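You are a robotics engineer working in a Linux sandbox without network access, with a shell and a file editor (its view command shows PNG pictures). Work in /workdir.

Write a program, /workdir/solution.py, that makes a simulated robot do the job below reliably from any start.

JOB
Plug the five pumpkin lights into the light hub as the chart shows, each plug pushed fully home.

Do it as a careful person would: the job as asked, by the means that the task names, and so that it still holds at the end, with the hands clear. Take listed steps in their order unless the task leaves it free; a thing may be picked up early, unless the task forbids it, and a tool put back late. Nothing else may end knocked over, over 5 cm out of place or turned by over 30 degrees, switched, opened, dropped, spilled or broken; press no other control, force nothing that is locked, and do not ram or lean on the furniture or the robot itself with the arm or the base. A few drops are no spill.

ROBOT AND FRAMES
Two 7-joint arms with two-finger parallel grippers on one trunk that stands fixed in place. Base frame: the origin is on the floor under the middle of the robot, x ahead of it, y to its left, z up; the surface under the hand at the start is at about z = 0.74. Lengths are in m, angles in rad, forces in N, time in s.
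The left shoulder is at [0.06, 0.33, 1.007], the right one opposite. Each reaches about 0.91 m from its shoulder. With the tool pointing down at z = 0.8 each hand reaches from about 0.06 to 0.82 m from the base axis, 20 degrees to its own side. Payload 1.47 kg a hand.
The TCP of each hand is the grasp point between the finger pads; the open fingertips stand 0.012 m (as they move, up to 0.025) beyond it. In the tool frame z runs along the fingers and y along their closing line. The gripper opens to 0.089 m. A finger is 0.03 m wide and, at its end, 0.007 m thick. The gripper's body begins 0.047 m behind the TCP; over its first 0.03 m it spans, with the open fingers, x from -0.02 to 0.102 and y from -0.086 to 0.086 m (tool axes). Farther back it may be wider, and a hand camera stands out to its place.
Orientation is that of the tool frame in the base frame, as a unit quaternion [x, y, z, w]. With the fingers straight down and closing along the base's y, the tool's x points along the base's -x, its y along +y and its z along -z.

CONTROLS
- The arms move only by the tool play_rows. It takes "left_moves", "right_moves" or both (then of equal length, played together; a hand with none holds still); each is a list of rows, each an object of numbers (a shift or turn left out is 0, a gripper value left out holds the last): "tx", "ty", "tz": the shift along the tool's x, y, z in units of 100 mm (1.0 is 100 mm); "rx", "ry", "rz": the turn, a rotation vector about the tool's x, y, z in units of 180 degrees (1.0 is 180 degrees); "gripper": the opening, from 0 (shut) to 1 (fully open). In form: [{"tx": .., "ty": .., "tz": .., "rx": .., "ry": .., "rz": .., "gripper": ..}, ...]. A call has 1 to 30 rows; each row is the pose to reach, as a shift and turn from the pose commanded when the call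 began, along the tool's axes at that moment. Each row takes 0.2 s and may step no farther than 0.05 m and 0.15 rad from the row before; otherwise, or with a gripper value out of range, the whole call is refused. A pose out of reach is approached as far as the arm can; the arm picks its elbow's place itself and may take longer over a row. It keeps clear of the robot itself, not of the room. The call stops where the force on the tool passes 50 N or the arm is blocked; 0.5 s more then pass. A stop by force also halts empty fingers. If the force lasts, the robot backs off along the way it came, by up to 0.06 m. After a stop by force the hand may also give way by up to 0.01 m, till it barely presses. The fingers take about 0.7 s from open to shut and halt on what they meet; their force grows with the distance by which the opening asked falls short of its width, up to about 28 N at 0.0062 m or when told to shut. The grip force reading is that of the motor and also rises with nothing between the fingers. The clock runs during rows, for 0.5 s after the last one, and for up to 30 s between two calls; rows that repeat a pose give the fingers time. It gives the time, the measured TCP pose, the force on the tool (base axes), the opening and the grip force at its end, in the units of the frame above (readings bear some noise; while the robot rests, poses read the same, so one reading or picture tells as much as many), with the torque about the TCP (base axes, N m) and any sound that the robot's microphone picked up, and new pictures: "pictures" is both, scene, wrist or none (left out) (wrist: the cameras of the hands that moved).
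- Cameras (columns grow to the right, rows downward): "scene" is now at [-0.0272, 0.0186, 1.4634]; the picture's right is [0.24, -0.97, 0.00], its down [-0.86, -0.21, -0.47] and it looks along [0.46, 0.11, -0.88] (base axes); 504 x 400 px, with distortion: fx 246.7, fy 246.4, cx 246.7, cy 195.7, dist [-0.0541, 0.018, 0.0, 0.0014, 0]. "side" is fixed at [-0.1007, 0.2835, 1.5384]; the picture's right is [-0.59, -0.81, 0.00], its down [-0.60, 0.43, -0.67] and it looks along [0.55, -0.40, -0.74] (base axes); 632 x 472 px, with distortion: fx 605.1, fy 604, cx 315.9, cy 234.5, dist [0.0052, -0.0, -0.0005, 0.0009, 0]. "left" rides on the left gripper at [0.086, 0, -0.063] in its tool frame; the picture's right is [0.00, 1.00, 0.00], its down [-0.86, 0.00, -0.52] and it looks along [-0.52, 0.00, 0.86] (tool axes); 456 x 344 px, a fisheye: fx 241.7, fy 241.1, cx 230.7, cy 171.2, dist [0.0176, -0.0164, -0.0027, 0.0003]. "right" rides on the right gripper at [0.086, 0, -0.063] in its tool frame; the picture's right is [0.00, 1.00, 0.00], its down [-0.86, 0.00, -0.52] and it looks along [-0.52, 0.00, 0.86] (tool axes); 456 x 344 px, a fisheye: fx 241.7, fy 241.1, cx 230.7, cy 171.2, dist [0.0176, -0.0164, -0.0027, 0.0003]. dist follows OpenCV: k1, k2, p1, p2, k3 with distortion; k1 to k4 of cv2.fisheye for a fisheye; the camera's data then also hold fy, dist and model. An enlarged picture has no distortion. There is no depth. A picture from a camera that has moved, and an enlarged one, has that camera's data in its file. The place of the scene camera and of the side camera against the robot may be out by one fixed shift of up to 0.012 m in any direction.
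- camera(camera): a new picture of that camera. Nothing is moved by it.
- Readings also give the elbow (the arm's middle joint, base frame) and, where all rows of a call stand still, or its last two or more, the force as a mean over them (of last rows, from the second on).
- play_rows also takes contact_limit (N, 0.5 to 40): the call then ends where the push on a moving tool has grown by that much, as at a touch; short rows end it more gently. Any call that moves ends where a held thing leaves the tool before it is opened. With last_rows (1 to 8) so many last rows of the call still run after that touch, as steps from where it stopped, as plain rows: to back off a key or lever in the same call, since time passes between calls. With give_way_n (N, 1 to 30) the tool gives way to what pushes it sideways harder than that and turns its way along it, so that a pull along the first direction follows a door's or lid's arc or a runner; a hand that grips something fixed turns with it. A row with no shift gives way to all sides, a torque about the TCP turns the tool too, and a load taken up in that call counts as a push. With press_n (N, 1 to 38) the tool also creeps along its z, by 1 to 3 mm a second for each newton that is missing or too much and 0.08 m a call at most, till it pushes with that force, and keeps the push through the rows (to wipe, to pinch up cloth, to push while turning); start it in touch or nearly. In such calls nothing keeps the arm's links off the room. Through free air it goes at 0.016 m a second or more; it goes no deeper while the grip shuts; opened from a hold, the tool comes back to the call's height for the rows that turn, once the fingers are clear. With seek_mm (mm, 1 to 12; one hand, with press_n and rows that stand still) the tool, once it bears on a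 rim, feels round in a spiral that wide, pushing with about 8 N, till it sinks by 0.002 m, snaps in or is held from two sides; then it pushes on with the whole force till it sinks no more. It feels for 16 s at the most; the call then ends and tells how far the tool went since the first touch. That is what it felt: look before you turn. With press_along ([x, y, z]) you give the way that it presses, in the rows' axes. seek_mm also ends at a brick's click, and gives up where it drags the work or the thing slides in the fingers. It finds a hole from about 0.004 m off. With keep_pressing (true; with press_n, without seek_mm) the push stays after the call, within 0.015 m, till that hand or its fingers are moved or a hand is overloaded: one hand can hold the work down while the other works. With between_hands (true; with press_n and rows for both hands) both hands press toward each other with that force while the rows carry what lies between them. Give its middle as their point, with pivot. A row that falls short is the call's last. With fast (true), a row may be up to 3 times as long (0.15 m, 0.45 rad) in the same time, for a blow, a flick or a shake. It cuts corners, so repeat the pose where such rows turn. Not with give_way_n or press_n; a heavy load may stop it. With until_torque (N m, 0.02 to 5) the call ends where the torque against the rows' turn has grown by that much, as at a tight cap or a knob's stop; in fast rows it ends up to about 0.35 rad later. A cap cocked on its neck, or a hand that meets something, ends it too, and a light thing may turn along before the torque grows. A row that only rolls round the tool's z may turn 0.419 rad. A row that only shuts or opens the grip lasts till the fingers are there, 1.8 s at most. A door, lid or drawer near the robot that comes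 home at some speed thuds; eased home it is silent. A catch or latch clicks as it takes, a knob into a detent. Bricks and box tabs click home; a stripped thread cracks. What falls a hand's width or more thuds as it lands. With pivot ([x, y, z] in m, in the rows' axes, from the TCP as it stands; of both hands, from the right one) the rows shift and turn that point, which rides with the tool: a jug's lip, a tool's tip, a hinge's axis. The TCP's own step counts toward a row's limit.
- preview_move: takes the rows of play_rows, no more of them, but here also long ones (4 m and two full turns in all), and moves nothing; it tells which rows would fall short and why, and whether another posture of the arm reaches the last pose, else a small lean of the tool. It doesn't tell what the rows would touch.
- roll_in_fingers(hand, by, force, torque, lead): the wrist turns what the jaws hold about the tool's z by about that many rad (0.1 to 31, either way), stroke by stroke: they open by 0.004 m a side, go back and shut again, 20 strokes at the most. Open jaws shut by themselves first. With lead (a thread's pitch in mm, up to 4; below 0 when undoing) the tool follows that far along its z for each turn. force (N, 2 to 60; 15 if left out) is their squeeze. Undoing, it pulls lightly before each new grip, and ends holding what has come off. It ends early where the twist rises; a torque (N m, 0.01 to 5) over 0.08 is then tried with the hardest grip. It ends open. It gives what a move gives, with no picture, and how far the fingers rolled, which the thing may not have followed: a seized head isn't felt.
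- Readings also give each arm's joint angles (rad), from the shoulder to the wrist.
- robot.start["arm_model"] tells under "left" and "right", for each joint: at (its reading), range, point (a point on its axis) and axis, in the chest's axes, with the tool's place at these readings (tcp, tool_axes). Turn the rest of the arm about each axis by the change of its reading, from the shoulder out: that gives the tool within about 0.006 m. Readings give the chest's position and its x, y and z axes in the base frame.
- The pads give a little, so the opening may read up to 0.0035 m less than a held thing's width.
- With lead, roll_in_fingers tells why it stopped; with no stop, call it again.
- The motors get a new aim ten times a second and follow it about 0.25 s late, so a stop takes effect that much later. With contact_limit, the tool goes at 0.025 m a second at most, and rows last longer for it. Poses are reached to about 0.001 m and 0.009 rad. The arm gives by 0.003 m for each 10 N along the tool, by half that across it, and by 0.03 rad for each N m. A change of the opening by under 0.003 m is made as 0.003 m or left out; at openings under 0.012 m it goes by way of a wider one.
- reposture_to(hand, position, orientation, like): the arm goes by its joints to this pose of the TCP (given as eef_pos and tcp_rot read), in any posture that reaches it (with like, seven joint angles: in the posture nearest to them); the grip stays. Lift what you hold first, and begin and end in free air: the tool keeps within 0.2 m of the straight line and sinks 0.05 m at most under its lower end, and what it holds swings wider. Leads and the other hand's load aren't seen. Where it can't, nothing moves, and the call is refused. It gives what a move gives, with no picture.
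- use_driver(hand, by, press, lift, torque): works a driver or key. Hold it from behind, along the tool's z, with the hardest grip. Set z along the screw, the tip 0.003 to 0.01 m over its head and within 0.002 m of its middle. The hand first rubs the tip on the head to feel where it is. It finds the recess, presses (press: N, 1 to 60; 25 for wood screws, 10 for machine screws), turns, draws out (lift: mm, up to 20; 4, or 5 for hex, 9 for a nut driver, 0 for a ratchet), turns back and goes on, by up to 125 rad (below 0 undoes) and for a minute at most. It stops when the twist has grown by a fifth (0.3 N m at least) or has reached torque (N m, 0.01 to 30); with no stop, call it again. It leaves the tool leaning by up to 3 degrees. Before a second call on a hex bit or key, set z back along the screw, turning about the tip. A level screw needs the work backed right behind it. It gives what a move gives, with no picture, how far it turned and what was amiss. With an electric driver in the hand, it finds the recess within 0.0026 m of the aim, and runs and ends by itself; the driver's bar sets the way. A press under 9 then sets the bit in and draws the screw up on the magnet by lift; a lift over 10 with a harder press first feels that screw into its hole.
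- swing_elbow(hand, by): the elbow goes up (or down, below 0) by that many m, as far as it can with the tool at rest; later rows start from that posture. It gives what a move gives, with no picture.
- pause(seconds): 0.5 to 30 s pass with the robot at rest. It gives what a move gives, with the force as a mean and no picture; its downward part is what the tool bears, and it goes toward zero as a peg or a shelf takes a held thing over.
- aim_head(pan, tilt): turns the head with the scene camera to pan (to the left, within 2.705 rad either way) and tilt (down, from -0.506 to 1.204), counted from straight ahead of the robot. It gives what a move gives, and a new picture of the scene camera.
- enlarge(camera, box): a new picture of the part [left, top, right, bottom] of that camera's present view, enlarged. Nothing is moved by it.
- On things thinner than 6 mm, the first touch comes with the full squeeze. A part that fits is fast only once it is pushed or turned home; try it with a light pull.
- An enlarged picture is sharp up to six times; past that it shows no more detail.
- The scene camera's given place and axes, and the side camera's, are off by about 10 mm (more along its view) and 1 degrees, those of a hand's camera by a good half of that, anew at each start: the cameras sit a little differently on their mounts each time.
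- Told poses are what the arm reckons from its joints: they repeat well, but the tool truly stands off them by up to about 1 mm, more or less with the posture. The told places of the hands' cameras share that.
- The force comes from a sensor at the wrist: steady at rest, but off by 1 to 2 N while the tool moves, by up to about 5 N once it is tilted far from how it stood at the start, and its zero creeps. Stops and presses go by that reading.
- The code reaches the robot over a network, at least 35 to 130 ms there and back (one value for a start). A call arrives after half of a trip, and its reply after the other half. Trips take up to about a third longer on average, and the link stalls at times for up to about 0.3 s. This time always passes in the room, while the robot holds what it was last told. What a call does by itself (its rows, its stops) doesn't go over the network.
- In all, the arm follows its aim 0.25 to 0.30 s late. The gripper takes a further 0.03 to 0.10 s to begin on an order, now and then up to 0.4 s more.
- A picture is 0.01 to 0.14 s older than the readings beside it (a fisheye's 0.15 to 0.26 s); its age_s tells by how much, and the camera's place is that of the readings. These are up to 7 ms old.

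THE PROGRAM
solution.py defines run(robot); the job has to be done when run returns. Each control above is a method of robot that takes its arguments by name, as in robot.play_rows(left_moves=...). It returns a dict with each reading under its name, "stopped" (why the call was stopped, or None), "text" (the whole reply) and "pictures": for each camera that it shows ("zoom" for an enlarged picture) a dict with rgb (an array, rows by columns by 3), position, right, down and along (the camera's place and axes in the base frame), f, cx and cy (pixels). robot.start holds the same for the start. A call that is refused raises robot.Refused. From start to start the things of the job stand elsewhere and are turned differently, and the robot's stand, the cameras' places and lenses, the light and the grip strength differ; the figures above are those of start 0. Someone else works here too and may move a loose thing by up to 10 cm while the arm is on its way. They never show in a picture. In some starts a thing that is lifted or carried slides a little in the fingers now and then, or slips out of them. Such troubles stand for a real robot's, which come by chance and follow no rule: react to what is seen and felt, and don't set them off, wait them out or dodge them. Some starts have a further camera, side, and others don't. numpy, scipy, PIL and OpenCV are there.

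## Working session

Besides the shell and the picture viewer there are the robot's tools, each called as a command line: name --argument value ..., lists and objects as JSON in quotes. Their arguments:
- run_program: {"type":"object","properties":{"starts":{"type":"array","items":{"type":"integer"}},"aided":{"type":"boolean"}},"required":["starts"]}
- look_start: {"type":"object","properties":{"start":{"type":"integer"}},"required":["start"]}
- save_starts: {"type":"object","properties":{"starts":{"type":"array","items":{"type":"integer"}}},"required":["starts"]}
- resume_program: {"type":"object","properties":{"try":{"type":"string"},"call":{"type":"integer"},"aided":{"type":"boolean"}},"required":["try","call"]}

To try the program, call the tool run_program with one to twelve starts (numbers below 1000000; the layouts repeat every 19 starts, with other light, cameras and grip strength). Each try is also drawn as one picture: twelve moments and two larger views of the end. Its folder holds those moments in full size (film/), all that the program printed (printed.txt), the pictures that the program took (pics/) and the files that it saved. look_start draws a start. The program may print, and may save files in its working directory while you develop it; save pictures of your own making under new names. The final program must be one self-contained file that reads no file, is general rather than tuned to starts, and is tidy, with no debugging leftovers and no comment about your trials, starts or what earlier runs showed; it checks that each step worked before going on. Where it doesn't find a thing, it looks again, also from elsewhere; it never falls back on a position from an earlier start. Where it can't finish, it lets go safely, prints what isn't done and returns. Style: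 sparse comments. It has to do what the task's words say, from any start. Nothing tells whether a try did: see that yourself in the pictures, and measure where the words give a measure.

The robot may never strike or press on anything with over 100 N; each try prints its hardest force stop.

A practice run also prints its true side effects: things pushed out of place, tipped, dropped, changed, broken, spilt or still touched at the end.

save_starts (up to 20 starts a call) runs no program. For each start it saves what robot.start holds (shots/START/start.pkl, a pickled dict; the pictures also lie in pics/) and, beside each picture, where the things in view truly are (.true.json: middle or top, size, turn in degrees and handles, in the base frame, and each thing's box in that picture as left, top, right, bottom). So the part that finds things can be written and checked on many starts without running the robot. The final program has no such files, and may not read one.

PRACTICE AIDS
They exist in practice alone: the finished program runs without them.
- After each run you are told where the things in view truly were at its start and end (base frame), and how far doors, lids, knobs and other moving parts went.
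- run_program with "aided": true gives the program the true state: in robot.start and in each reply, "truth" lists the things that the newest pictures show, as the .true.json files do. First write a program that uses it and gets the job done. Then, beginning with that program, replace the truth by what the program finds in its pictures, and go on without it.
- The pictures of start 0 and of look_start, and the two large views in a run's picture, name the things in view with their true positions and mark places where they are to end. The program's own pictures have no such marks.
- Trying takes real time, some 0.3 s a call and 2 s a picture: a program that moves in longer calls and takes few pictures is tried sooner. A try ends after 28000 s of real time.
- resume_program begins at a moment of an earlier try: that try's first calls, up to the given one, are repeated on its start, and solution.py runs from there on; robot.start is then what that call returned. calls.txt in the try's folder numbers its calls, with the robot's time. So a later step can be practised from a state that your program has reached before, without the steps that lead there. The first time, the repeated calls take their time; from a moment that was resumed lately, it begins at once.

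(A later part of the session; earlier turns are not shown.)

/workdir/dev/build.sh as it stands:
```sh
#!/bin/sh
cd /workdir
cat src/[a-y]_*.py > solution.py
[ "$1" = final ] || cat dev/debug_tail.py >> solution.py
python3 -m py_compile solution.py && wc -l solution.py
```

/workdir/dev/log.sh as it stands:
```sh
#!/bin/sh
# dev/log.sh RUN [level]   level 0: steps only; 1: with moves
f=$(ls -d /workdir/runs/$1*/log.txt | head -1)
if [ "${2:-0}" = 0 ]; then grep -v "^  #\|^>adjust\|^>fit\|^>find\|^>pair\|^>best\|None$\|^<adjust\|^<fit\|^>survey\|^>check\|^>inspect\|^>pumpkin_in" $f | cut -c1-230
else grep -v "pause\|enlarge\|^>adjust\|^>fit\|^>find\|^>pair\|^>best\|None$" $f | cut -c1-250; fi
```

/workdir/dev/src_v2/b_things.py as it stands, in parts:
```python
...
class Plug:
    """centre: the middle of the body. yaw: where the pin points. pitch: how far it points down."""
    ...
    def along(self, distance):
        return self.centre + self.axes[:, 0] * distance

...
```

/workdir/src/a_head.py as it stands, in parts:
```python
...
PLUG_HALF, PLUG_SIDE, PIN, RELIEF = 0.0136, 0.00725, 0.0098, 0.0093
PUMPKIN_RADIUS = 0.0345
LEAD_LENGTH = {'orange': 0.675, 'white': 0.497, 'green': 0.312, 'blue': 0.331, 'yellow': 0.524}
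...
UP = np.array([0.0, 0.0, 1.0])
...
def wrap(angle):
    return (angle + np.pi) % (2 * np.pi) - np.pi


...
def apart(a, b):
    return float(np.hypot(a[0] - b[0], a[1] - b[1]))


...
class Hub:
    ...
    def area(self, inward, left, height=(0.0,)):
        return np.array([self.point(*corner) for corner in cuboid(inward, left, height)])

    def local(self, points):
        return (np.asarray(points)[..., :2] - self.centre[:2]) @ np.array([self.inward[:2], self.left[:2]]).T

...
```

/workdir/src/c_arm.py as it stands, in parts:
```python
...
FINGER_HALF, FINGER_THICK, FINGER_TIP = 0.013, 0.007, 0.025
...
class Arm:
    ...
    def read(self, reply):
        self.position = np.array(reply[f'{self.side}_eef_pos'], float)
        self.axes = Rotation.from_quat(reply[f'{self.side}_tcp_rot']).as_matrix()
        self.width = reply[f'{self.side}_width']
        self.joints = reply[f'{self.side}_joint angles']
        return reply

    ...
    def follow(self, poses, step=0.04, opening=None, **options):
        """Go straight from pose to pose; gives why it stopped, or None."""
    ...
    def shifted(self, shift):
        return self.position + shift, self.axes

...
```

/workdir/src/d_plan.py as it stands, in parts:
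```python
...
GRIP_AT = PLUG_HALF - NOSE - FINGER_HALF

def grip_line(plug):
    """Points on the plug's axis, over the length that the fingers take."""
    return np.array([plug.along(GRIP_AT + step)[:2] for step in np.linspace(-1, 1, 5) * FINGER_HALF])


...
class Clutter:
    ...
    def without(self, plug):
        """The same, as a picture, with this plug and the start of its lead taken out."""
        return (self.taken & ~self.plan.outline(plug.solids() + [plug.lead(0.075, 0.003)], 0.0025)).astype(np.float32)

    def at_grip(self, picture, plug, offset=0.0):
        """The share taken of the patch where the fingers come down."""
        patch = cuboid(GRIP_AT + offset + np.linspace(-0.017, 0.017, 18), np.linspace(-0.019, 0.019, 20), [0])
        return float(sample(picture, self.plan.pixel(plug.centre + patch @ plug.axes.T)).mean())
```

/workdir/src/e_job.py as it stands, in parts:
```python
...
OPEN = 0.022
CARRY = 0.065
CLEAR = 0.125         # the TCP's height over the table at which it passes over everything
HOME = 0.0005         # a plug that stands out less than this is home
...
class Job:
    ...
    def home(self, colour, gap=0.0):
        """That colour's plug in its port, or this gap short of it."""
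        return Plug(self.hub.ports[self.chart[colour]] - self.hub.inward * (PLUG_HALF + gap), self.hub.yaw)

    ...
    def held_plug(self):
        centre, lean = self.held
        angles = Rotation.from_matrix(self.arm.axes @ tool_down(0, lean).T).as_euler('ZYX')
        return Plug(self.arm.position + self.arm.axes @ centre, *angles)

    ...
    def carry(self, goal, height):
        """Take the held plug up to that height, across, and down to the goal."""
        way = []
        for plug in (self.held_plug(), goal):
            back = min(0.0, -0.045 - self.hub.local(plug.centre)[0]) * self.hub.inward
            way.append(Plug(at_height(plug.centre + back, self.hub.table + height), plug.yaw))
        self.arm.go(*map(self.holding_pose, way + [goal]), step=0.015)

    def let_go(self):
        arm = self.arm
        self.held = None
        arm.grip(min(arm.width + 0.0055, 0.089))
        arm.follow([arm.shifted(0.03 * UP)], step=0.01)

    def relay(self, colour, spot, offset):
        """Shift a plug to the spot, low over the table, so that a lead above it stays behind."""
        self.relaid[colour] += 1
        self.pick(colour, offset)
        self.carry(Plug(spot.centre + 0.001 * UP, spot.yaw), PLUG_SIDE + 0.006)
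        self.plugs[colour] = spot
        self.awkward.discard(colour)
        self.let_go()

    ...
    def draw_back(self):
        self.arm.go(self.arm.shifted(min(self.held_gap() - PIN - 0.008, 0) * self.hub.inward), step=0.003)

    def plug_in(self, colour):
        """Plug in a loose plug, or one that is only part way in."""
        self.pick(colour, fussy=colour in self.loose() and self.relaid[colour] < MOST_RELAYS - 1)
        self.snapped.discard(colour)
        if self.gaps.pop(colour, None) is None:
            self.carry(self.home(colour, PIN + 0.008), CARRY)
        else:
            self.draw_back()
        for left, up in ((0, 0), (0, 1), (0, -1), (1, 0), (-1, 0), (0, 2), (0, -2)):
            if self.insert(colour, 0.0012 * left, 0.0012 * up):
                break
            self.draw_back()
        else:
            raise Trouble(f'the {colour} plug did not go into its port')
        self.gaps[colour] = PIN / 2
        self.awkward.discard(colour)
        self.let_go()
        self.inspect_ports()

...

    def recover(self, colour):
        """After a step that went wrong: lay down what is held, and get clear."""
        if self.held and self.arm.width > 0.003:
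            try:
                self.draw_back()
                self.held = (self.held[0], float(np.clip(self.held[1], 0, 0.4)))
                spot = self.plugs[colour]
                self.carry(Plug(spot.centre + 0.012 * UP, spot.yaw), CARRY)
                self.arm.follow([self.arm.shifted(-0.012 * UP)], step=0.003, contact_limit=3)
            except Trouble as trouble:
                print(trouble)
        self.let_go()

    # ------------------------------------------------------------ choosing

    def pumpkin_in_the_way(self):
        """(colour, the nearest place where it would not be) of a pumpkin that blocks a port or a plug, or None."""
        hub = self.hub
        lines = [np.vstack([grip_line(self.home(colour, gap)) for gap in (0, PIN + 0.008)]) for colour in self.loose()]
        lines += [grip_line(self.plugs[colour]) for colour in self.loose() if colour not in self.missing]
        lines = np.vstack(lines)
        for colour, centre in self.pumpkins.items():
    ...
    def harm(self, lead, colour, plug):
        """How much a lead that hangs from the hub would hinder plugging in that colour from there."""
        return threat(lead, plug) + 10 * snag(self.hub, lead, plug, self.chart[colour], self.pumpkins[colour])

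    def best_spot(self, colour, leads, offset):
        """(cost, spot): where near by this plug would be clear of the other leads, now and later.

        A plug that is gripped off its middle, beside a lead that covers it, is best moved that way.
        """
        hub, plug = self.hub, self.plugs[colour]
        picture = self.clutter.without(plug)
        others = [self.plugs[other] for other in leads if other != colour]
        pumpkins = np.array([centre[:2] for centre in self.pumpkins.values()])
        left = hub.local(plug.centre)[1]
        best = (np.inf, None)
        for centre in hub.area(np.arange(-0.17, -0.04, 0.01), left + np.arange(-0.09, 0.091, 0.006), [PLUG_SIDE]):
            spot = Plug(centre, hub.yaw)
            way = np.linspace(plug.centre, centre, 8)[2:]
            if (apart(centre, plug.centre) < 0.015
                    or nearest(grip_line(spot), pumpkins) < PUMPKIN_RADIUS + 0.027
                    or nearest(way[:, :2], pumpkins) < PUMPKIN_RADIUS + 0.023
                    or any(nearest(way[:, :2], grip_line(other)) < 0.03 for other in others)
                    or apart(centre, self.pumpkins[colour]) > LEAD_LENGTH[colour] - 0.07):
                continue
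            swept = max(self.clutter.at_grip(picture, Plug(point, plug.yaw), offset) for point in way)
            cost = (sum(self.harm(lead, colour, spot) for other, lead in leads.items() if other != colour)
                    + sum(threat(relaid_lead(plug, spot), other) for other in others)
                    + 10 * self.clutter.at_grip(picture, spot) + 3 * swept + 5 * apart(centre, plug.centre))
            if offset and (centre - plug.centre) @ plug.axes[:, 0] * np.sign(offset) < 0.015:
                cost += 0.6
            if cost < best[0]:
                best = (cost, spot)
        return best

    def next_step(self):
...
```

```bash
cd /workdir && dev/log.sh 015_start30 1 | sed -n '/>relay yellow 0.012/,/>plug_in orange/p' | cut -c1-215 | grep -v "^<fit\|^<best"
```

```text
>relay yellow 0.012
>pick yellow 0.012
  #205 t288.2 r n8  [601.0, -142.1, 904.6] [-7.9, -0.0, -0.2] F[0.0, 0.2, -0.1] w0.0216 g0.2 j[0.1, 0.4, 0.3, -2.6] 
  #206 t289.4 r n3  [601.6, -142.2, 846.0] [-7.9, -0.0, -0.2] F[0.2, 0.1, 0.1] w0.0216 g0.0 j[0.1, 0.5, 0.3, -2.5] 
  #209 t294.7 r n17 {'contact_limit': 5} [601.3, -139.8, 769.5] [-7.5, 0.0, 0.3] F[0.1, 0.1, 0.3] w0.0216 g0.0 j[0.1, 0.6, 0.3, -2.5] 
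  #210 t295.9 r n2  [601.3, -139.8, 769.6] [-7.5, 0.0, 0.3] F[0.2, 0.2, 0.3] w0.0151 g28.1 j[0.1, 0.6, 0.3, -2.5] 
<pick 0.1s ([7.4, -0.0, 21.9], -0.0)
  #211 t298.1 r n8  [611.5, -174.7, 773.1] [2.5, 0.3, 0.8] F[-17.3, 25.7, 7.4] w0.0149 g28.0 j[-0.0, 0.6, 0.3, -2.7] 
!relay Trouble('the right arm stopped: the pose is out of reach')
>recover yellow
>draw_back
  #212 t299.2 r n2  [611.5, -175.2, 773.0] [2.4, 0.3, 0.8] F[-17.7, 25.2, 7.4] w0.0149 g28.1 j[-0.0, 0.6, 0.3, -2.7] 
  #213 t302.2 r n12  [613.4, -166.0, 795.4] [-10.5, -1.2, -1.0] F[-15.1, -2.7, 29.2] w0.0151 g28.1 j[0.1, 0.6, 0.3, -2.5] 
  #214 t304.9 r n2  [612.5, -165.8, 797.8] [-10.5, -1.2, -1.0] F[0.2, 0.1, 0.1] w0.0199 g0.1 j[0.1, 0.6, 0.3, -2.5] 
  #215 t306.5 r n5  [613.8, -167.7, 808.4] [-10.1, -0.2, -0.8] F[0.2, 0.4, -0.1] w0.0199 g0.1 j[0.0, 0.6, 0.3, -2.5] 
>survey
  #216 t307.7 r n3  [612.9, -167.1, 865.3] [-10.1, -0.2, -0.8] F[0.2, 0.2, 0.2] w0.0199 g0.0 j[0.0, 0.5, 0.3, -2.6] 
  #217 t310.2 r n9  [473.0, -120.3, 1125.4] [0.0, -0.1, -0.1] F[0.4, 0.2, 0.1] w0.0888 g0.0 j[0.0, -0.0, 0.4, -2.7] 
<find_plugs 0.3s [np.float64(0.87), np.float64(0.79)]
<survey 0.8s 
    green [498.0, -50.7, 747.6] [12.0, 0.0, 0.0] true [0.498, -0.051, 0.747] -79.0
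    yellow [596.0, -155.7, 747.6] [0.0, 0.0, 0.0] true [0.596, -0.156, 0.747] -92.0
    o[588.0, 229.3][-1.0, -0.7] w[687.6, 176.7][1.6, 3.7] g[588.5, 18.3][0.5, 1.3] b[670.3, -313.3][4.3, -3.3] y[628.0, -418.7][0.0, -0.7]
>pumpkin_in_the_way
>relay yellow 0.0
>pick yellow 0.0
  #224 t317.6 r n8  [592.2, -154.6, 904.2] [0.0, 0.0, 0.2] F[0.2, 0.2, 0.0] w0.0221 g0.0 j[0.0, 0.4, 0.4, -2.7] 
  #225 t318.8 r n3  [591.0, -156.3, 846.1] [-0.0, -0.1, 0.2] F[0.3, 0.0, 0.0] w0.0221 g0.1 j[0.0, 0.4, 0.3, -2.7] 
  #228 t324.1 r n17 {'contact_limit': 5} [592.7, -156.5, 769.8] [-1.0, -0.0, -0.3] F[0.4, 0.3, 0.0] w0.0216 g0.1 j[0.0, 0.6, 0.3, -2.6] 
  #229 t325.3 r n2  [592.7, -156.4, 769.8] [-1.1, -0.0, -0.3] F[0.3, 0.1, 0.1] w0.0151 g27.5 j[0.0, 0.6, 0.3, -2.6] 
<pick 0.1s ([-4.1, 0.0, 22.1], 0.0)
  #230 t326.9 r n5  [579.4, -167.7, 770.3] [-0.3, 0.0, 0.1] F[0.2, 0.4, 0.3] w0.0151 g28.0 j[0.0, 0.6, 0.3, -2.7] 
  #231 t328.2 r n2  [579.7, -167.6, 770.4] [-0.3, 0.0, 0.1] F[0.3, 0.2, 0.2] w0.0209 g0.0 j[0.0, 0.6, 0.3, -2.7] 
  #232 t329.8 r n5  [579.9, -168.0, 800.3] [-0.3, 0.0, 0.1] F[0.2, 0.1, 0.0] w0.0209 g0.1 j[-0.0, 0.5, 0.3, -2.7] 
>survey
  #233 t331.1 r n3  [579.9, -167.4, 865.6] [-0.3, 0.0, 0.1] F[0.2, 0.1, 0.0] w0.0209 g0.1 j[-0.0, 0.4, 0.4, -2.7] 
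  #234 t333.5 r n9  [473.7, -119.4, 1125.7] [0.5, 0.1, -0.2] F[0.3, 0.3, 0.1] w0.0888 g0.1 j[-0.0, -0.0, 0.5, -2.7] 
  #235 reposture_to {'hand': 'right', 'position': [0.4737, -0.1194, 1.1257], 'or
<find_plugs 0.4s [np.float64(0.87), np.float64(0.8)]
<survey 1.1s 
    green [498.0, -50.7, 747.6] [12.0, 0.0, 0.0] true [0.498, -0.051, 0.747] -79.0
    yellow [583.0, -167.7, 747.6] [0.0, 0.0, 0.0] true [0.584, -0.168, 0.747] -92.0
    o[588.0, 229.3][-1.0, -0.7] w[688.7, 177.6][2.7, 4.6] g[588.5, 18.3][0.5, 1.3] b[670.1, -312.9][4.1, -2.9] y[628.0, -417.7][0.0, 0.3]
>pumpkin_in_the_way
>plug_in yellow
>pick yellow
  #242 t342.0 r n8  [579.3, -167.7, 904.8] [0.0, -0.1, -0.1] F[0.2, 0.3, 0.1] w0.0216 g0.0 j[0.3, 0.3, -0.0, -2.8] 
  #243 t343.2 r n3  [577.6, -167.2, 845.8] [0.1, -0.1, -0.1] F[0.2, 0.3, 0.4] w0.0216 g0.0 j[0.3, 0.4, -0.0, -2.8] 
  #246 t348.5 r n17 {'contact_limit': 5} [579.6, -167.4, 768.9] [-1.9, 0.1, 0.3] F[0.1, 0.3, 0.3] w0.0216 g0.1 j[0.4, 0.5, -0.1, -2.8] 
  #247 t350.1 r n2  [579.6, -167.4, 769.0] [-1.9, 0.1, 0.3] F[0.0, 0.2, 0.5] w0.0149 g27.5 j[0.4, 0.5, -0.1, -2.8] 
<pick 0.1s ([-4.1, -0.0, 21.3], -0.1)
  #248 t354.4 r n18  [628.2, -29.4, 799.3] [-0.1, 0.5, -0.1] F[0.1, 0.4, -0.1] w0.0149 g27.9 j[0.5, 0.8, -0.0, -2.7] 
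>insert yellow 0.0 0.0
>check_grip
<check_grip 0.2s ([-4.3, 0.1, 21.2], -0.8, 0.2)
  #251 t356.9 r n3  [631.7, -30.1, 799.6] [0.3, 0.5, -0.1] F[0.3, 0.3, 0.2] w0.0149 g27.8 j[0.5, 0.8, -0.0, -2.7] 
  #252 t358.2 r n3  [634.4, -29.3, 799.4] [-0.1, 0.9, -0.1] F[0.3, 0.3, 0.0] w0.0149 g27.8 j[0.5, 0.8, -0.0, -2.7] 
  #253 t361.2 r n18 {'contact_limit': 9} [642.1, -29.8, 799.9] [-0.1, 0.9, -0.1] F[0.1, 0.2, -0.6] w0.0149 g28.2 j[0.5, 0.8, -0.0, -2.7] row 12 (right hand): TOUCH
  #254 t365.3 r n29 {'contact_limit': 28} [647.7, -29.7, 799.2] [0.1, 1.7, -0.3] F[0.1, 0.0, -0.7] w0.0149 g27.2 j[0.5, 0.9, -0.0, -2.7] heard: snap row 18 (right hand): TOUCH
<insert 0.2s True
  #255 t366.6 r n2  [647.8, -29.0, 800.1] [0.1, 0.7, 0.2] F[0.2, 0.4, 0.1] w0.0199 g0.1 j[0.5, 0.8, -0.0, -2.7] 
  #256 t368.2 r n5  [648.1, -29.8, 830.1] [0.1, 0.7, 0.2] F[0.1, 0.4, 0.0] w0.0199 g0.1 j[0.5, 0.8, 0.0, -2.7] 
>inspect_ports
  #257 t369.4 r n2  [648.1, -28.9, 865.0] [0.1, 0.7, 0.2] F[0.2, 0.3, -0.1] w0.0199 g0.0 j[0.5, 0.8, 0.0, -2.7] 
  #258 t371.0 r n4  [613.7, -120.4, 900.7] [0.2, -6.9, -0.0] F[0.4, 0.4, 0.2] w0.0888 g0.1 j[0.4, 0.4, -0.0, -2.7] 
<inspect_ports 0.2s {'white': (-0.1, [0.651, -0.066, 0.778]), 'blue': (-0.4, [0.651, -0.102, 0.778]), 'orange': (1.8, [0.649, -0.174, 0.777]), 'yellow': (-0.2, [0.651, -0.03, 0.778])}
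>survey
  #261 t373.4 r n2  [613.8, -120.2, 900.6] [0.2, -6.9, -0.1] F[0.2, 0.4, 0.0] w0.0888 g0.0 j[0.4, 0.4, -0.0, -2.7] 
  #262 t375.7 r n8  [474.6, -119.8, 1125.9] [0.1, 0.0, 0.0] F[0.3, 0.3, 0.3] w0.0888 g0.1 j[0.4, -0.0, 0.1, -2.7] 
<find_plugs 0.3s [np.float64(0.78)]
<survey 1.0s 
    green [497.0, -50.7, 747.6] [12.0, 0.0, 0.0] true [0.498, -0.051, 0.747] -79.0
    o[588.0, 229.3][-1.0, -0.7] w[688.7, 177.6][2.7, 4.6] g[588.0, 17.3][0.0, 0.3] b[670.1, -312.9][4.1, -2.9] y[628.0, -417.7][0.0, 0.3]
>plug_in orange
```

```bash
cd /workdir && cat dev/mosaic.py | head -30; cat dev/show.py
```

```text
from lib import *
def mosaics(run, step=0.002, far=0.3):
    V=run_views(run); ims=[]
    for st in run_states(run):
        ns=[n for n in V if n<=st['n']][-3:]
        hub=Hub(*st['hub']); plan=Plan([V[n] for n in ns],hub.table+0.005,hub.centre-[far,0.38,0],hub.centre+[0.07,0.45,0],step)
        im=bgr(plan.rgb)
        for c,(p,y) in st['plugs'].items():
            cv2.putText(im,c[0].upper(),tuple((plan.pixel(p)+[-4,4]).astype(int).tolist()),0,0.4,(0,255,255),1)
        ims.append(im)
    return ims
if __name__=='__main__':
    ims=[];names=[]
    for r in sys.argv[2:]:
        m=mosaics(r); ims+=m; names+=[f'{r} {k}' for k in range(len(m))]
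    tile(ims,int(sys.argv[1]),names=names)
from lib import *
V=run_views(sys.argv[1]); ns=[min(V,key=lambda k:abs(k-int(n))) for n in sys.argv[2:]]
tile([cv2.resize(bgr(V[n].rgb*1.3),None,fx=300/V[n].rgb.shape[1],fy=300/V[n].rgb.shape[1],interpolation=cv2.INTER_AREA) for n in ns],4,names=[str(n) for n in ns])
```

```bash
cd /workdir && python3 - <<'EOF'
def sub(path, old, new):
    s = open(path).read()
    assert s.count(old) == 1, (path, old, s.count(old))
    open(path, 'w').write(s.replace(old, new))
E, D = 'src/e_job.py', 'src/d_plan.py'
sub(D, '''def grip_line(plug):
    """Points on the plug's axis, over the length that the fingers take."""
    return np.array([plug.along(GRIP_AT + step)[:2] for step in np.linspace(-1, 1, 5) * FINGER_HALF])
''', '''def grip_line(plug, offset=0.0):
    """Points on the plug's axis, over the length that the fingers take."""
    return np.array([plug.along(GRIP_AT + offset + step)[:2] for step in np.linspace(-1, 1, 5) * FINGER_HALF])
''')
s = open(E).read()
a, b = s.index("        hub, plug = self.hub, self.plugs[colour]\n        picture = self.clutter.without(plug)"), s.index("            cost = (sum(self.harm(lead, colour, spot)")
s = s[:a] + '''        hub, plug = self.hub, self.plugs[colour]
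        picture = self.clutter.without(plug)
        others = [self.plugs[other] for other in leads if other != colour]
        obstacles = [(centre[:2], PUMPKIN_RADIUS + 0.022) for centre in self.pumpkins.values()]
        obstacles += [(other.along(step)[:2], 0.028) for other in others for step in (-0.018, -0.004, 0.01)]
        obstacles += [(self.home(other).along(step)[:2], 0.032) for other in self.gaps for step in (-0.024, -0.01)]
        places, margins = map(np.array, zip(*obstacles))

        def room(there, shift):
            return np.linalg.norm(grip_line(there, shift)[:, None] - places, axis=-1).min(0) - margins

        least = np.minimum(room(plug, offset), 0) - 0.001
        left = hub.local(plug.centre)[1]
        best = (np.inf, None)
        for centre in hub.area(np.arange(-0.17, -0.04, 0.01), left + np.arange(-0.09, 0.091, 0.006), [PLUG_SIDE]):
            spot = Plug(centre, hub.yaw)
            if (apart(centre, plug.centre) < 0.015 or room(spot, 0.0).min() < 0.002
                    or apart(centre, self.pumpkins[colour]) > LEAD_LENGTH[colour] - 0.07):
                continue
            way = [Plug(plug.centre + share * (centre - plug.centre), plug.yaw + share * wrap(hub.yaw - plug.yaw))
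                   for share in np.linspace(0.2, 1, 6)]
            if any((room(there, offset) < least).any() for there in way):
                continue
            swept = max(self.clutter.at_grip(picture, there, offset) for there in way)
''' + s[b:]
open(E, 'w').write(s)
sub(E, "way + [goal]), step=0.015)", "way + [goal]), step=0.015, contact_limit=10)")
sub(E, "CARRY = 0.065\n", "LOW, HIGH = PLUG_SIDE + 0.006, 0.065      # heights at which a plug is carried\n")
sub(E, "spot.yaw), PLUG_SIDE + 0.006)", "spot.yaw), LOW)")
sub(E, "PIN + 0.008), CARRY)", "PIN + 0.008), HIGH)")
sub(E, """                spot = self.plugs[colour]
                self.carry(Plug(spot.centre + 0.012 * UP, spot.yaw), CARRY)
""", """                spot, raised = self.plugs[colour], self.held_plug().centre[2] - self.hub.table > 2 * LOW
                self.carry(Plug(spot.centre + 0.006 * UP, spot.yaw), HIGH if raised else LOW)
""")
sub(E, "self.arm.shifted(-0.012 * UP)]", "self.arm.shifted(-0.006 * UP)]")
EOF
grep -n CARRY src/*.py; dev/build.sh
```

```text
1297 solution.py
```

```bash
cd /workdir && python3 - <<'EOF'
def sub(path, old, new):
    s = open(path).read()
    assert s.count(old) == 1, (path, old, s.count(old))
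    open(path, 'w').write(s.replace(old, new))
E = 'src/e_job.py'
s = open(E).read()
a, b = s.index("    def recover(self"), s.index("    # ------------------------------------------------------------ choosing")
s = s[:a] + '''    def recover(self, colour):
        """After a step that went wrong: lay what is held back where it lay, or as near as may be, and get clear."""
        arm, resting = self.arm, self.hub.table + PLUG_SIDE
        if self.held and arm.width > 0.003:
            self.held = (self.held[0], float(np.clip(self.held[1], 0, 0.4)))
            spot, raised = self.plugs[colour], self.held_plug().centre[2] > resting + LOW
            try:
                self.draw_back()
                self.carry(Plug(spot.centre + 0.006 * UP, spot.yaw), HIGH if raised else LOW)
            except Trouble as trouble:
                print(trouble)
            arm.follow([arm.shifted((resting - self.held_plug().centre[2]) * UP)], step=0.003, contact_limit=3)
        self.let_go()

''' + s[b:]
open(E, 'w').write(s)
EOF
dev/build.sh; python3 - <<'EOF'
import glob,re,ast,numpy as np
for f in sorted(glob.glob('/workdir/runs/01[345]*/log.txt')):
    last=None; out=[]
    for l in open(f):
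        if l.startswith('<pick'): last=ast.literal_eval(l.split('s ',1)[1])
        if l.startswith('<check_grip') and last:
            c=ast.literal_eval(l.split('s ',1)[1]); d=np.array(c[0])-last[0]
            if abs(d).max()>1.0 or abs(c[1]-last[1])>2: out.append((d.round(1).tolist(), round(c[1]-last[1],1)))
            last=c
    if out: print(f.split('/')[-2], out)
EOF
```

```text
1298 solution.pyTraceback (most recent call last):
  File "<stdin>", line 5, in <module>
    return _convert(node_or_string)
    return tuple(map(_convert, node.elts))
    return _convert_signed_num(node)
    return _convert_num(node)
    _raise_malformed_node(node)
    ~~~~~~~~~~~~~~~~~~~~~^^^^^^
    raise ValueError(msg + f': {node!r}')
ValueError: malformed node or string on line 1: <ast.Call object at 0x7f6c49bd8590>
```

```bash
cd /workdir && cat > dev/slides.py <<'EOF'
import glob,sys,numpy as np
for pat in sys.argv[1:]:
  for f in sorted(glob.glob(f'/workdir/runs/{pat}*/log.txt')):
    last=None; out=[]
    for l in open(f):
        if l.startswith('<pick'): last=eval(l.split('s ',1)[1])
        if l.startswith('<check_grip') and last:
            c=eval(l.split('s ',1)[1]); d=np.array(c[0])-last[0]
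            if abs(d).max()>1.0 or abs(c[1]-last[1])>2: out.append((d.round(1).tolist(), round(float(c[1]-last[1]),1)))
            last=c
    if out: print(f.split('/')[-2], out)
EOF
python3 dev/slides.py 013 014 015
```

```text
013_start0 [([-0.5, 1.2, 0.0], 0.1), ([-0.2, 1.3, 0.2], 0.0), ([0.1, 1.4, 0.2], -0.2), ([-0.6, 1.1, 0.2], -0.0), ([-0.2, 1.3, 0.1], 0.1)]
013_start3 [([-0.4, 1.1, -0.3], -0.9), ([-0.7, 1.8, 0.4], -2.0)]
013_start6 [([0.7, 1.4, 0.2], -0.8)]
013_start9 [([-0.4, 1.7, -0.1], -0.8), ([-0.9, 1.8, 0.3], -0.8), ([0.1, 1.7, 0.1], -0.5), ([-0.3, 1.6, 0.2], -0.9), ([-0.7, 2.0, 0.3], -0.6)]
014_start10 [([-0.7, -1.4, 1.9], 3.1), ([-2.0, -0.1, 1.3], -1.9), ([0.2, -1.5, -0.3], -0.1), ([-0.2, -1.4, -0.2], 0.0), ([-0.7, -1.4, -0.2], 0.0), ([-0.3, -1.2, 0.1], 0.1)]
014_start11 [([-0.4, 2.2, 0.1], -1.7), ([-0.2, 2.3, 0.4], -1.9), ([-0.7, 2.3, 0.0], -1.8), ([-0.7, 2.5, 0.6], -1.9), ([-2.0, 1.8, 6.1], 12.4), ([-2.3, 0.5, 1.6], 12.3), ([-0.8, 2.0, 0.4], 0.2)]
014_start13 [([-2.0, 3.6, 0.4], -0.4)]
014_start15 [([1.6, 0.5, -0.1], -1.5)]
014_start6 [([1.1, 0.9, 0.2], -1.2)]
015_start30 [([-1.2, -0.2, -0.3], 0.0)]
015_start34 [([-1.1, -0.6, -0.1], -0.4)]
```

run_program --starts '[999,990,991,992,993,996,1000,1002,1004,1005]' --aided true

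```text
start 999: the program ran to its end; ended at 316 s after 216 calls; force stops 0; side effects: none; picture: runs/016_start999/film.png
truly, at the start (base frame, m): orange pumpkin lead middle [0.415, 0.047, 0.716]; orange pumpkin plug middle [0.531, -0.152, 0.747], turned -88.0 degrees; white pumpkin lead middle [0.518, 0.072, 0.742]; white pumpkin plug middle [0.603, -0.067, 0.747], turned -92.0 degrees; green pumpkin lead middle [0.459, -0.048, 0.744]; green pumpkin plug middle [0.524, -0.106, 0.747], turned -85.0 degrees; blue pumpkin lead middle [0.529, -0.26, 0.743]; blue pumpkin plug middle [0.598, -0.202, 0.747], turned -93.0 degrees; yellow pumpkin lead middle [0.479, -0.302, 0.742]; yellow pumpkin plug middle [0.601, -0.164, 0.747], turned -101.0 degrees; green pumpkin light middle [0.588, 0.008, 0.776], turned -85.0 degrees; orange pumpkin light middle [0.589, 0.23, 0.776], turned -88.0 degrees; white pumpkin light middle [0.686, 0.173, 0.776], turned -92.0 degrees; yellow pumpkin light middle [0.628, -0.418, 0.776], turned -101.0 degrees
truly, at the end (base frame, m): orange pumpkin lead middle [0.446, 0.074, 0.741]; orange pumpkin plug middle [0.65, -0.03, 0.778], turned -90.0 degrees; white pumpkin lead middle [0.539, 0.064, 0.747]; white pumpkin plug middle [0.651, -0.066, 0.778], turned -91.0 degrees; green pumpkin lead middle [0.527, -0.079, 0.757]; green pumpkin plug middle [0.651, -0.138, 0.778], turned -91.0 degrees; blue pumpkin lead middle [0.565, -0.198, 0.757]; blue pumpkin plug middle [0.65, -0.102, 0.778], turned -90.0 degrees; yellow pumpkin lead middle [0.501, -0.306, 0.747]; yellow pumpkin plug middle [0.651, -0.174, 0.778], turned -90.0 degrees
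All five plugs are home.

start 990: the program ran to its end; ended at 362 s after 241 calls; force stops 0; side effects: none; picture: runs/016_start990/film.png
truly, at the start (base frame, m): orange pumpkin lead middle [0.375, 0.125, 0.742]; orange pumpkin plug middle [0.503, -0.074, 0.747], turned -87.0 degrees; white pumpkin lead middle [0.408, 0.099, 0.742]; white pumpkin plug middle [0.504, -0.034, 0.747], turned -88.0 degrees; green pumpkin lead middle [0.352, 0.087, 0.745]; green pumpkin plug middle [0.407, 0.017, 0.748], turned -96.0 degrees; blue pumpkin lead middle [0.353, -0.197, 0.744]; blue pumpkin plug middle [0.425, -0.144, 0.748], turned -97.0 degrees; yellow pumpkin lead middle [0.407, -0.256, 0.742]; yellow pumpkin plug middle [0.506, -0.12, 0.747], turned -90.0 degrees; green pumpkin light middle [0.49, 0.117, 0.776], turned -94.0 degrees; blue pumpkin light middle [0.487, -0.254, 0.776], turned -97.0 degrees; white pumpkin light middle [0.568, 0.212, 0.776], turned -88.0 degrees; orange pumpkin light middle [0.554, 0.309, 0.776], turned -87.0 degrees; yellow pumpkin light middle [0.58, -0.365, 0.776], turned -90.0 degrees; plug chart middle [0.753, -0.132, 0.873], turned -97.0 degrees
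truly, at the end (base frame, m): orange pumpkin lead middle [0.402, 0.109, 0.746]; orange pumpkin plug middle [0.551, -0.124, 0.778], turned -90.0 degrees; white pumpkin lead middle [0.428, 0.104, 0.747]; white pumpkin plug middle [0.551, -0.016, 0.778], turned -90.0 degrees; green pumpkin lead middle [0.441, 0.002, 0.755]; green pumpkin plug middle [0.55, -0.088, 0.778], turned -90.0 degrees; blue pumpkin lead middle [0.43, -0.133, 0.753]; blue pumpkin plug middle [0.551, -0.052, 0.778], turned -90.0 degrees; yellow pumpkin lead middle [0.45, -0.178, 0.749]; yellow pumpkin plug middle [0.551, 0.02, 0.778], turned -89.0 degrees; yellow pumpkin light middle [0.58, -0.365, 0.776], turned -90.0 degrees
All five plugs are home.

start 991: the program ran to its end; ended at 288 s after 188 calls; force stops 0; side effects: none; picture: runs/016_start991/film.png
truly, at the start (base frame, m): orange pumpkin lead middle [0.467, 0.27, 0.742]; orange pumpkin plug middle [0.606, 0.074, 0.747], turned -84.0 degrees; white pumpkin lead middle [0.488, 0.263, 0.743]; white pumpkin plug middle [0.575, 0.125, 0.747], turned -91.0 degrees; green pumpkin lead middle [0.484, 0.254, 0.744]; green pumpkin plug middle [0.52, 0.172, 0.748], turned -112.0 degrees; blue pumpkin lead middle [0.543, -0.09, 0.743]; blue pumpkin plug middle [0.599, -0.02, 0.747], turned -82.0 degrees; yellow pumpkin lead middle [0.47, -0.091, 0.742]; yellow pumpkin plug middle [0.584, 0.033, 0.747], turned -97.0 degrees; green pumpkin light middle [0.624, 0.251, 0.776], turned -108.0 degrees; yellow pumpkin light middle [0.628, -0.22, 0.776], turned -97.0 degrees; white pumpkin light middle [0.655, 0.366, 0.776], turned -91.0 degrees; blue pumpkin light middle [0.687, -0.113, 0.776], turned -82.0 degrees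; orange pumpkin light middle [0.64, 0.459, 0.776], turned -84.0 degrees; plug chart middle [0.851, -0.011, 0.873], turned -89.0 degrees
truly, at the end (base frame, m): orange pumpkin lead middle [0.494, 0.251, 0.746]; orange pumpkin plug middle [0.651, 0.026, 0.778], turned -90.0 degrees; white pumpkin lead middle [0.529, 0.245, 0.748]; white pumpkin plug middle [0.651, 0.134, 0.778], turned -90.0 degrees; green pumpkin lead middle [0.553, 0.157, 0.753]; green pumpkin plug middle [0.651, 0.062, 0.778], turned -90.0 degrees; blue pumpkin lead middle [0.579, -0.009, 0.753]; blue pumpkin plug middle [0.651, 0.098, 0.778], turned -90.0 degrees; yellow pumpkin lead middle [0.527, -0.016, 0.748]; yellow pumpkin plug middle [0.651, 0.17, 0.778], turned -90.0 degrees
All five plugs are home.

start 992: the program ran to its end; ended at 300 s after 193 calls; force stops 0; side effects: none; picture: runs/016_start992/film.png
truly, at the start (base frame, m): orange pumpkin lead middle [0.451, 0.211, 0.742]; orange pumpkin plug middle [0.594, 0.023, 0.747], turned -82.0 degrees; white pumpkin lead middle [0.54, 0.219, 0.742]; white pumpkin plug middle [0.619, 0.076, 0.747], turned -94.0 degrees; green pumpkin lead middle [0.546, 0.182, 0.743]; green pumpkin plug middle [0.606, 0.118, 0.747], turned -90.0 degrees; blue pumpkin lead middle [0.523, -0.152, 0.743]; blue pumpkin plug middle [0.58, -0.082, 0.747], turned -83.0 degrees; yellow pumpkin lead middle [0.506, -0.17, 0.742]; yellow pumpkin plug middle [0.596, -0.027, 0.747], turned -86.0 degrees; orange pumpkin light middle [0.615, 0.409, 0.776], turned -82.0 degrees; white pumpkin light middle [0.712, 0.313, 0.776], turned -94.0 degrees; green pumpkin light middle [0.68, 0.225, 0.776], turned -90.0 degrees
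truly, at the end (base frame, m): orange pumpkin lead middle [0.483, 0.197, 0.745]; orange pumpkin plug middle [0.651, -0.024, 0.778], turned -90.0 degrees; white pumpkin lead middle [0.553, 0.214, 0.747]; white pumpkin plug middle [0.651, 0.084, 0.778], turned -90.0 degrees; green pumpkin lead middle [0.58, 0.117, 0.757]; green pumpkin plug middle [0.651, 0.012, 0.778], turned -90.0 degrees; blue pumpkin lead middle [0.572, -0.062, 0.752]; blue pumpkin plug middle [0.651, 0.048, 0.778], turned -90.0 degrees; yellow pumpkin lead middle [0.557, -0.072, 0.749]; yellow pumpkin plug middle [0.651, 0.12, 0.778], turned -89.0 degrees
All five plugs are home.

start 993: the program ran to its end; ended at 286 s after 185 calls; force stops 0; side effects: none; picture: runs/016_start993/film.png
truly, at the start (base frame, m): orange pumpkin lead middle [0.449, 0.185, 0.742]; orange pumpkin plug middle [0.57, -0.018, 0.747], turned -88.0 degrees; white pumpkin lead middle [0.479, 0.178, 0.742]; white pumpkin plug middle [0.553, 0.033, 0.747], turned -97.0 degrees; green pumpkin lead middle [0.507, 0.134, 0.743]; green pumpkin plug middle [0.565, 0.069, 0.747], turned -92.0 degrees; blue pumpkin lead middle [0.49, -0.186, 0.743]; blue pumpkin plug middle [0.554, -0.123, 0.747], turned -89.0 degrees; yellow pumpkin lead middle [0.467, -0.199, 0.742]; yellow pumpkin plug middle [0.573, -0.067, 0.747], turned -93.0 degrees; green pumpkin light middle [0.642, 0.174, 0.776], turned -92.0 degrees; white pumpkin light middle [0.654, 0.266, 0.776], turned -97.0 degrees; orange pumpkin light middle [0.634, 0.363, 0.776], turned -88.0 degrees; blue pumpkin light middle [0.63, -0.226, 0.776], turned -89.0 degrees
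truly, at the end (base frame, m): orange pumpkin lead middle [0.472, 0.166, 0.746]; orange pumpkin plug middle [0.601, -0.074, 0.778], turned -90.0 degrees; white pumpkin lead middle [0.5, 0.17, 0.747]; white pumpkin plug middle [0.601, 0.034, 0.778], turned -90.0 degrees; green pumpkin lead middle [0.537, 0.069, 0.757]; green pumpkin plug middle [0.601, -0.038, 0.778], turned -90.0 degrees; blue pumpkin lead middle [0.527, -0.111, 0.753]; blue pumpkin plug middle [0.601, -0.002, 0.778], turned -90.0 degrees; yellow pumpkin lead middle [0.503, -0.117, 0.748]; yellow pumpkin plug middle [0.601, 0.07, 0.778], turned -90.0 degrees
All five plugs are home.

start 996: the program ran to its end; ended at 311 s after 204 calls; force stops 0; side effects: none; picture: runs/016_start996/film.png
truly, at the start (base frame, m): orange pumpkin lead middle [0.442, 0.185, 0.742]; orange pumpkin plug middle [0.555, -0.023, 0.747], turned -91.0 degrees; white pumpkin lead middle [0.514, 0.154, 0.742]; white pumpkin plug middle [0.608, 0.02, 0.747], turned -88.0 degrees; green pumpkin lead middle [0.484, 0.193, 0.744]; green pumpkin plug middle [0.505, 0.104, 0.748], turned -124.0 degrees; blue pumpkin lead middle [0.486, -0.162, 0.744]; blue pumpkin plug middle [0.562, -0.107, 0.747], turned -94.0 degrees; yellow pumpkin lead middle [0.49, -0.209, 0.743]; yellow pumpkin plug middle [0.585, -0.07, 0.747], turned -86.0 degrees; green pumpkin light middle [0.62, 0.163, 0.776], turned -118.0 degrees; blue pumpkin light middle [0.618, -0.217, 0.776], turned -96.0 degrees; white pumpkin light middle [0.674, 0.265, 0.776], turned -88.0 degrees; orange pumpkin light middle [0.634, 0.355, 0.776], turned -91.0 degrees; yellow pumpkin light middle [0.666, -0.313, 0.776], turned -89.0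 degrees
truly, at the end (base frame, m): orange pumpkin lead middle [0.491, 0.154, 0.746]; orange pumpkin plug middle [0.651, -0.074, 0.778], turned -90.0 degrees; white pumpkin lead middle [0.531, 0.158, 0.747]; white pumpkin plug middle [0.651, 0.034, 0.778], turned -90.0 degrees; green pumpkin lead middle [0.559, 0.066, 0.756]; green pumpkin plug middle [0.651, -0.038, 0.778], turned -90.0 degrees; blue pumpkin lead middle [0.545, -0.095, 0.753]; blue pumpkin plug middle [0.65, -0.002, 0.778], turned -90.0 degrees; yellow pumpkin lead middle [0.546, -0.123, 0.75]; yellow pumpkin plug middle [0.651, 0.07, 0.778], turned -89.0 degrees
All five plugs are home.

start 1000: the program ran to its end; ended at 323 s after 218 calls; force stops 0; side effects: none; picture: runs/016_start1000/film.png
truly, at the start (base frame, m): orange pumpkin lead middle [0.365, 0.051, 0.743]; orange pumpkin plug middle [0.518, -0.126, 0.747], turned -79.0 degrees; white pumpkin lead middle [0.418, 0.045, 0.743]; white pumpkin plug middle [0.518, -0.084, 0.747], turned -86.0 degrees; green pumpkin lead middle [0.375, 0.028, 0.744]; green pumpkin plug middle [0.439, -0.029, 0.748], turned -87.0 degrees; blue pumpkin lead middle [0.365, -0.27, 0.744]; blue pumpkin plug middle [0.418, -0.198, 0.748], turned -80.0 degrees; yellow pumpkin lead middle [0.421, -0.303, 0.742]; yellow pumpkin plug middle [0.515, -0.163, 0.747], turned -88.0 degrees; green pumpkin light middle [0.506, 0.064, 0.776], turned -95.0 degrees; white pumpkin light middle [0.574, 0.164, 0.776], turned -86.0 degrees; orange pumpkin light middle [0.516, 0.26, 0.776], turned -79.0 degrees; blue pumpkin light middle [0.51, -0.286, 0.776], turned -79.0 degrees; yellow pumpkin light middle [0.598, -0.405, 0.776],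 turned -88.0 degrees
truly, at the end (base frame, m): orange pumpkin lead middle [0.396, 0.048, 0.746]; orange pumpkin plug middle [0.551, -0.174, 0.778], turned -90.0 degrees; white pumpkin lead middle [0.435, 0.047, 0.748]; white pumpkin plug middle [0.551, -0.066, 0.778], turned -90.0 degrees; green pumpkin lead middle [0.444, -0.044, 0.754]; green pumpkin plug middle [0.551, -0.138, 0.778], turned -90.0 degrees; blue pumpkin lead middle [0.439, -0.187, 0.756]; blue pumpkin plug middle [0.55, -0.102, 0.779], turned -90.0 degrees; yellow pumpkin lead middle [0.458, -0.228, 0.749]; yellow pumpkin plug middle [0.551, -0.03, 0.778], turned -89.0 degrees; blue pumpkin light middle [0.51, -0.286, 0.776], turned -79.0 degrees; yellow pumpkin light middle [0.598, -0.405, 0.776], turned -88.0 degrees
All five plugs are home.

start 1002: the program ran to its end; ended at 276 s after 184 calls; force stops 0; side effects: none; picture: runs/016_start1002/film.png
truly, at the start (base frame, m): orange pumpkin lead middle [0.366, 0.146, 0.742]; orange pumpkin plug middle [0.463, -0.067, 0.747], turned -96.0 degrees; white pumpkin lead middle [0.365, 0.11, 0.744]; white pumpkin plug middle [0.456, -0.028, 0.747], turned -90.0 degrees; green pumpkin lead middle [0.411, 0.082, 0.743]; green pumpkin plug middle [0.47, 0.018, 0.747], turned -90.0 degrees; blue pumpkin lead middle [0.361, -0.257, 0.744]; blue pumpkin plug middle [0.413, -0.183, 0.747], turned -79.0 degrees; yellow pumpkin lead middle [0.368, -0.252, 0.742]; yellow pumpkin plug middle [0.474, -0.121, 0.747], turned -93.0 degrees; blue pumpkin light middle [0.505, -0.27, 0.776], turned -78.0 degrees; yellow pumpkin light middle [0.534, -0.369, 0.776], turned -93.0 degrees; green pumpkin light middle [0.545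, 0.124, 0.776], turned -90.0 degrees; white pumpkin light middle [0.53, 0.215, 0.776], turned -90.0 degrees; plug chart middle [0.762, -0.029, 0.873], turned -71.0 degrees; orange pumpkin light middle [0.573, 0.303, 0.776], turned -95.0 degrees
truly, at the end (base frame, m): orange pumpkin lead middle [0.387, 0.124, 0.746]; orange pumpkin plug middle [0.501, -0.124, 0.778], turned -90.0 degrees; white pumpkin lead middle [0.387, 0.108, 0.747]; white pumpkin plug middle [0.501, -0.016, 0.778], turned -90.0 degrees; green pumpkin lead middle [0.438, 0.019, 0.757]; green pumpkin plug middle [0.501, -0.088, 0.778], turned -90.0 degrees; blue pumpkin lead middle [0.416, -0.16, 0.754]; blue pumpkin plug middle [0.501, -0.052, 0.778], turned -90.0 degrees; yellow pumpkin lead middle [0.404, -0.181, 0.748]; yellow pumpkin plug middle [0.501, 0.02, 0.778], turned -89.0 degrees; yellow pumpkin light middle [0.534, -0.369, 0.776], turned -93.0 degrees; blue pumpkin light middle [0.505, -0.27, 0.776], turned -78.0 degrees
All five plugs are home.

start 1004: the program ran to its end; ended at 285 s after 187 calls; force stops 0; side effects: none; picture: runs/016_start1004/film.png
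truly, at the start (base frame, m): orange pumpkin lead middle [0.408, 0.191, 0.742]; orange pumpkin plug middle [0.521, -0.017, 0.747], turned -91.0 degrees; white pumpkin lead middle [0.453, 0.159, 0.742]; white pumpkin plug middle [0.54, 0.021, 0.747], turned -91.0 degrees; green pumpkin lead middle [0.496, 0.132, 0.743]; green pumpkin plug middle [0.556, 0.068, 0.747], turned -90.0 degrees; blue pumpkin lead middle [0.437, -0.18, 0.744]; blue pumpkin plug middle [0.502, -0.115, 0.747], turned -85.0 degrees; yellow pumpkin lead middle [0.451, -0.188, 0.743]; yellow pumpkin plug middle [0.559, -0.058, 0.747], turned -92.0 degrees; green pumpkin light middle [0.63, 0.175, 0.776], turned -90.0 degrees; white pumpkin light middle [0.62, 0.262, 0.776], turned -91.0 degrees; blue pumpkin light middle [0.577, -0.218, 0.776], turned -89.0 degrees; orange pumpkin light middle [0.6, 0.361, 0.776], turned -91.0 degrees; yellow pumpkin light middle [0.617, -0.307, 0.776], turned -94.0 degrees
truly, at the end (base frame, m): orange pumpkin lead middle [0.455, 0.163, 0.745]; orange pumpkin plug middle [0.601, -0.074, 0.778], turned -90.0 degrees; white pumpkin lead middle [0.48, 0.159, 0.747]; white pumpkin plug middle [0.601, 0.034, 0.778], turned -90.0 degrees; green pumpkin lead middle [0.53, 0.067, 0.757]; green pumpkin plug middle [0.601, -0.038, 0.778], turned -90.0 degrees; blue pumpkin lead middle [0.5, -0.101, 0.753]; blue pumpkin plug middle [0.601, -0.002, 0.778], turned -90.0 degrees; yellow pumpkin lead middle [0.494, -0.117, 0.749]; yellow pumpkin plug middle [0.601, 0.07, 0.778], turned -90.0 degrees
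All five plugs are home.

start 1005: the program ran to its end; ended at 313 s after 209 calls; force stops 0; side effects: none; picture: runs/016_start1005/film.png
truly, at the start (base frame, m): orange pumpkin lead middle [0.36, 0.089, 0.742]; orange pumpkin plug middle [0.474, -0.117, 0.747], turned -92.0 degrees; white pumpkin lead middle [0.424, 0.08, 0.743]; white pumpkin plug middle [0.503, -0.065, 0.747], turned -95.0 degrees; green pumpkin lead middle [0.379, 0.075, 0.743]; green pumpkin plug middle [0.426, -0.002, 0.748], turned -107.0 degrees; blue pumpkin lead middle [0.387, -0.316, 0.743]; blue pumpkin plug middle [0.427, -0.236, 0.747], turned -70.0 degrees; yellow pumpkin lead middle [0.36, -0.332, 0.742]; yellow pumpkin plug middle [0.441, -0.184, 0.747], turned -83.0 degrees; green pumpkin light middle [0.512, 0.072, 0.776], turned -109.0 degrees; blue pumpkin light middle [0.532, -0.308, 0.776], turned -70.0 degrees; white pumpkin light middle [0.597, 0.171, 0.776], turned -95.0 degrees; yellow pumpkin light middle [0.545, -0.418, 0.776], turned -83.0 degrees; orange pumpkin light middle [0.556, 0.26, 0.776], turned -91.0 degrees
truly, at the end (base frame, m): orange pumpkin lead middle [0.404, 0.052, 0.746]; orange pumpkin plug middle [0.551, -0.174, 0.778], turned -90.0 degrees; white pumpkin lead middle [0.452, 0.058, 0.748]; white pumpkin plug middle [0.551, -0.066, 0.778], turned -90.0 degrees; green pumpkin lead middle [0.454, -0.033, 0.753]; green pumpkin plug middle [0.551, -0.138, 0.778], turned -91.0 degrees; blue pumpkin lead middle [0.455, -0.205, 0.753]; blue pumpkin plug middle [0.551, -0.102, 0.778], turned -90.0 degrees; yellow pumpkin lead middle [0.438, -0.218, 0.748]; yellow pumpkin plug middle [0.551, -0.03, 0.778], turned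 -89.0 degrees; yellow pumpkin light middle [0.545, -0.418, 0.776], turned -83.0 degrees; blue pumpkin light middle [0.532, -0.308, 0.776], turned -70.0 degrees
All five plugs are home.
```

```bash
cd /workdir; dev/log.sh 016_start999 0 | grep -v "<best\|<survey" | cut -c1-170 | head -30; cat dev/t7.py; python3 dev/mosaic.py 3 016_start999
```

```text
<find_plugs 0.4s [np.float64(0.88), np.float64(0.88), np.float64(0.87), np.float64(0.86), np.float64(0.65)]
<pairings 0.0s [158, 159, 236]
    orange [599.2, -167.7, 748.6] [-12.0, 0.0, 0.0] true [0.531, -0.152, 0.747] -88.0
    white [602.2, -70.7, 748.6] [0.0, 0.0, 0.0] true [0.603, -0.067, 0.747] -92.0
    green [524.2, -109.7, 748.6] [4.0, 0.0, 0.0] true [0.524, -0.106, 0.747] -85.0
    blue [596.2, -205.7, 748.6] [-4.0, 0.0, 0.0] true [0.598, -0.202, 0.747] -93.0
    yellow [531.2, -158.7, 748.6] [16.0, 0.0, 0.0] true [0.601, -0.164, 0.747] -101.0
    o[589.2, 226.3][0.2, -3.7] w[690.2, 174.3][4.2, 1.3] g[590.2, 5.3][2.2, -2.7] b[669.0, -316.4][3.0, -6.4] y[625.2, -420.7][-2.8, -2.7]
>touch_table
<touch_table 0.0s (np.float64(0.7394741260776216), True)
<pumpkin_in_the_way 0.0s ('green', array([0.58676711, 0.01464693, 0.77034486]))
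>shift_pumpkin green
<find_plugs 0.4s [np.float64(0.88), np.float64(0.86), np.float64(0.86), np.float64(0.85), np.float64(0.66)]
    orange [599.2, -166.4, 746.7] [-12.0, 0.0, 0.0] true [0.531, -0.152, 0.747] -88.0
    white [602.2, -69.4, 746.7] [0.0, 0.0, 0.0] true [0.603, -0.067, 0.747] -92.0
    green [523.2, -107.4, 746.7] [4.0, 0.0, 0.0] true [0.524, -0.106, 0.747] -85.0
    blue [595.2, -203.4, 746.7] [-4.0, 0.0, 0.0] true [0.598, -0.202, 0.747] -93.0
    yellow [529.2, -153.4, 746.7] [0.0, 0.0, 0.0] true [0.601, -0.164, 0.747] -101.0
    o[591.2, 227.6][2.2, -2.4] w[691.7, 175.2][5.7, 2.2] g[586.2, 15.6][2.2, -0.4] b[667.0, -315.5][1.0, -5.5] y[623.2, -419.4][-4.8, -1.4]
>plug_in white
>pick white
<pick 0.0s ([-3.7, -0.0, 21.7], 0.1)
>insert white 0.0 0.0
<check_grip 0.1s ([-4.1, -0.0, 21.4], -0.2, -0.1)
<insert 0.1s True
<inspect_ports 0.1s {'white': (-0.2, [0.651, -0.066, 0.778])}
<find_plugs 0.4s [np.float64(0.89), np.float64(0.87), np.float64(0.86), np.float64(0.68)]
    orange [599.2, -165.4, 746.7] [-12.0, 0.0, 0.0] true [0.531, -0.152, 0.747] -88.0
    green [523.2, -107.4, 746.7] [4.0, 0.0, 0.0] true [0.524, -0.106, 0.747] -85.0
    blue [595.2, -203.4, 746.7] [-4.0, 0.0, 0.0] true [0.598, -0.202, 0.747] -93.0
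from lib import *
import re
class R: pass
for run in sys.argv[1:]:
    V=run_views(run); ns=sorted(V)
    l=[x for x in open(glob.glob(f'/workdir/runs/{run}*/log.txt')[0]) if x.startswith('<adjust')][5]
    m=re.search(r'hub (\[.*?\]) (\S+)',l); hub=Hub(np.array(eval(m[1]))/1000,np.radians(float(m[2])))
    views=[V[n] for n in ns[6:9]]
    j=Job.__new__(Job); j.hub=hub; j.gaps={}; j.plugs={}; j.pumpkins=find_pumpkins(views,hub)
    _p=pairings
    def pairings(*a):
        r=_p(*a); print(run,[round(s) for s,_ in r[:3]],end=' '); return r
    t=time.time(); j.find_loose_plugs(views); pairings=_p
    T=truth(int(run.split('start')[1]))
    print({c[0]:round(1000*apart(p.centre,T[c+' pumpkin plug']['centre'])) for c,p in j.plugs.items() if c+' pumpkin plug' in T}, round(time.time()-t,1))
```

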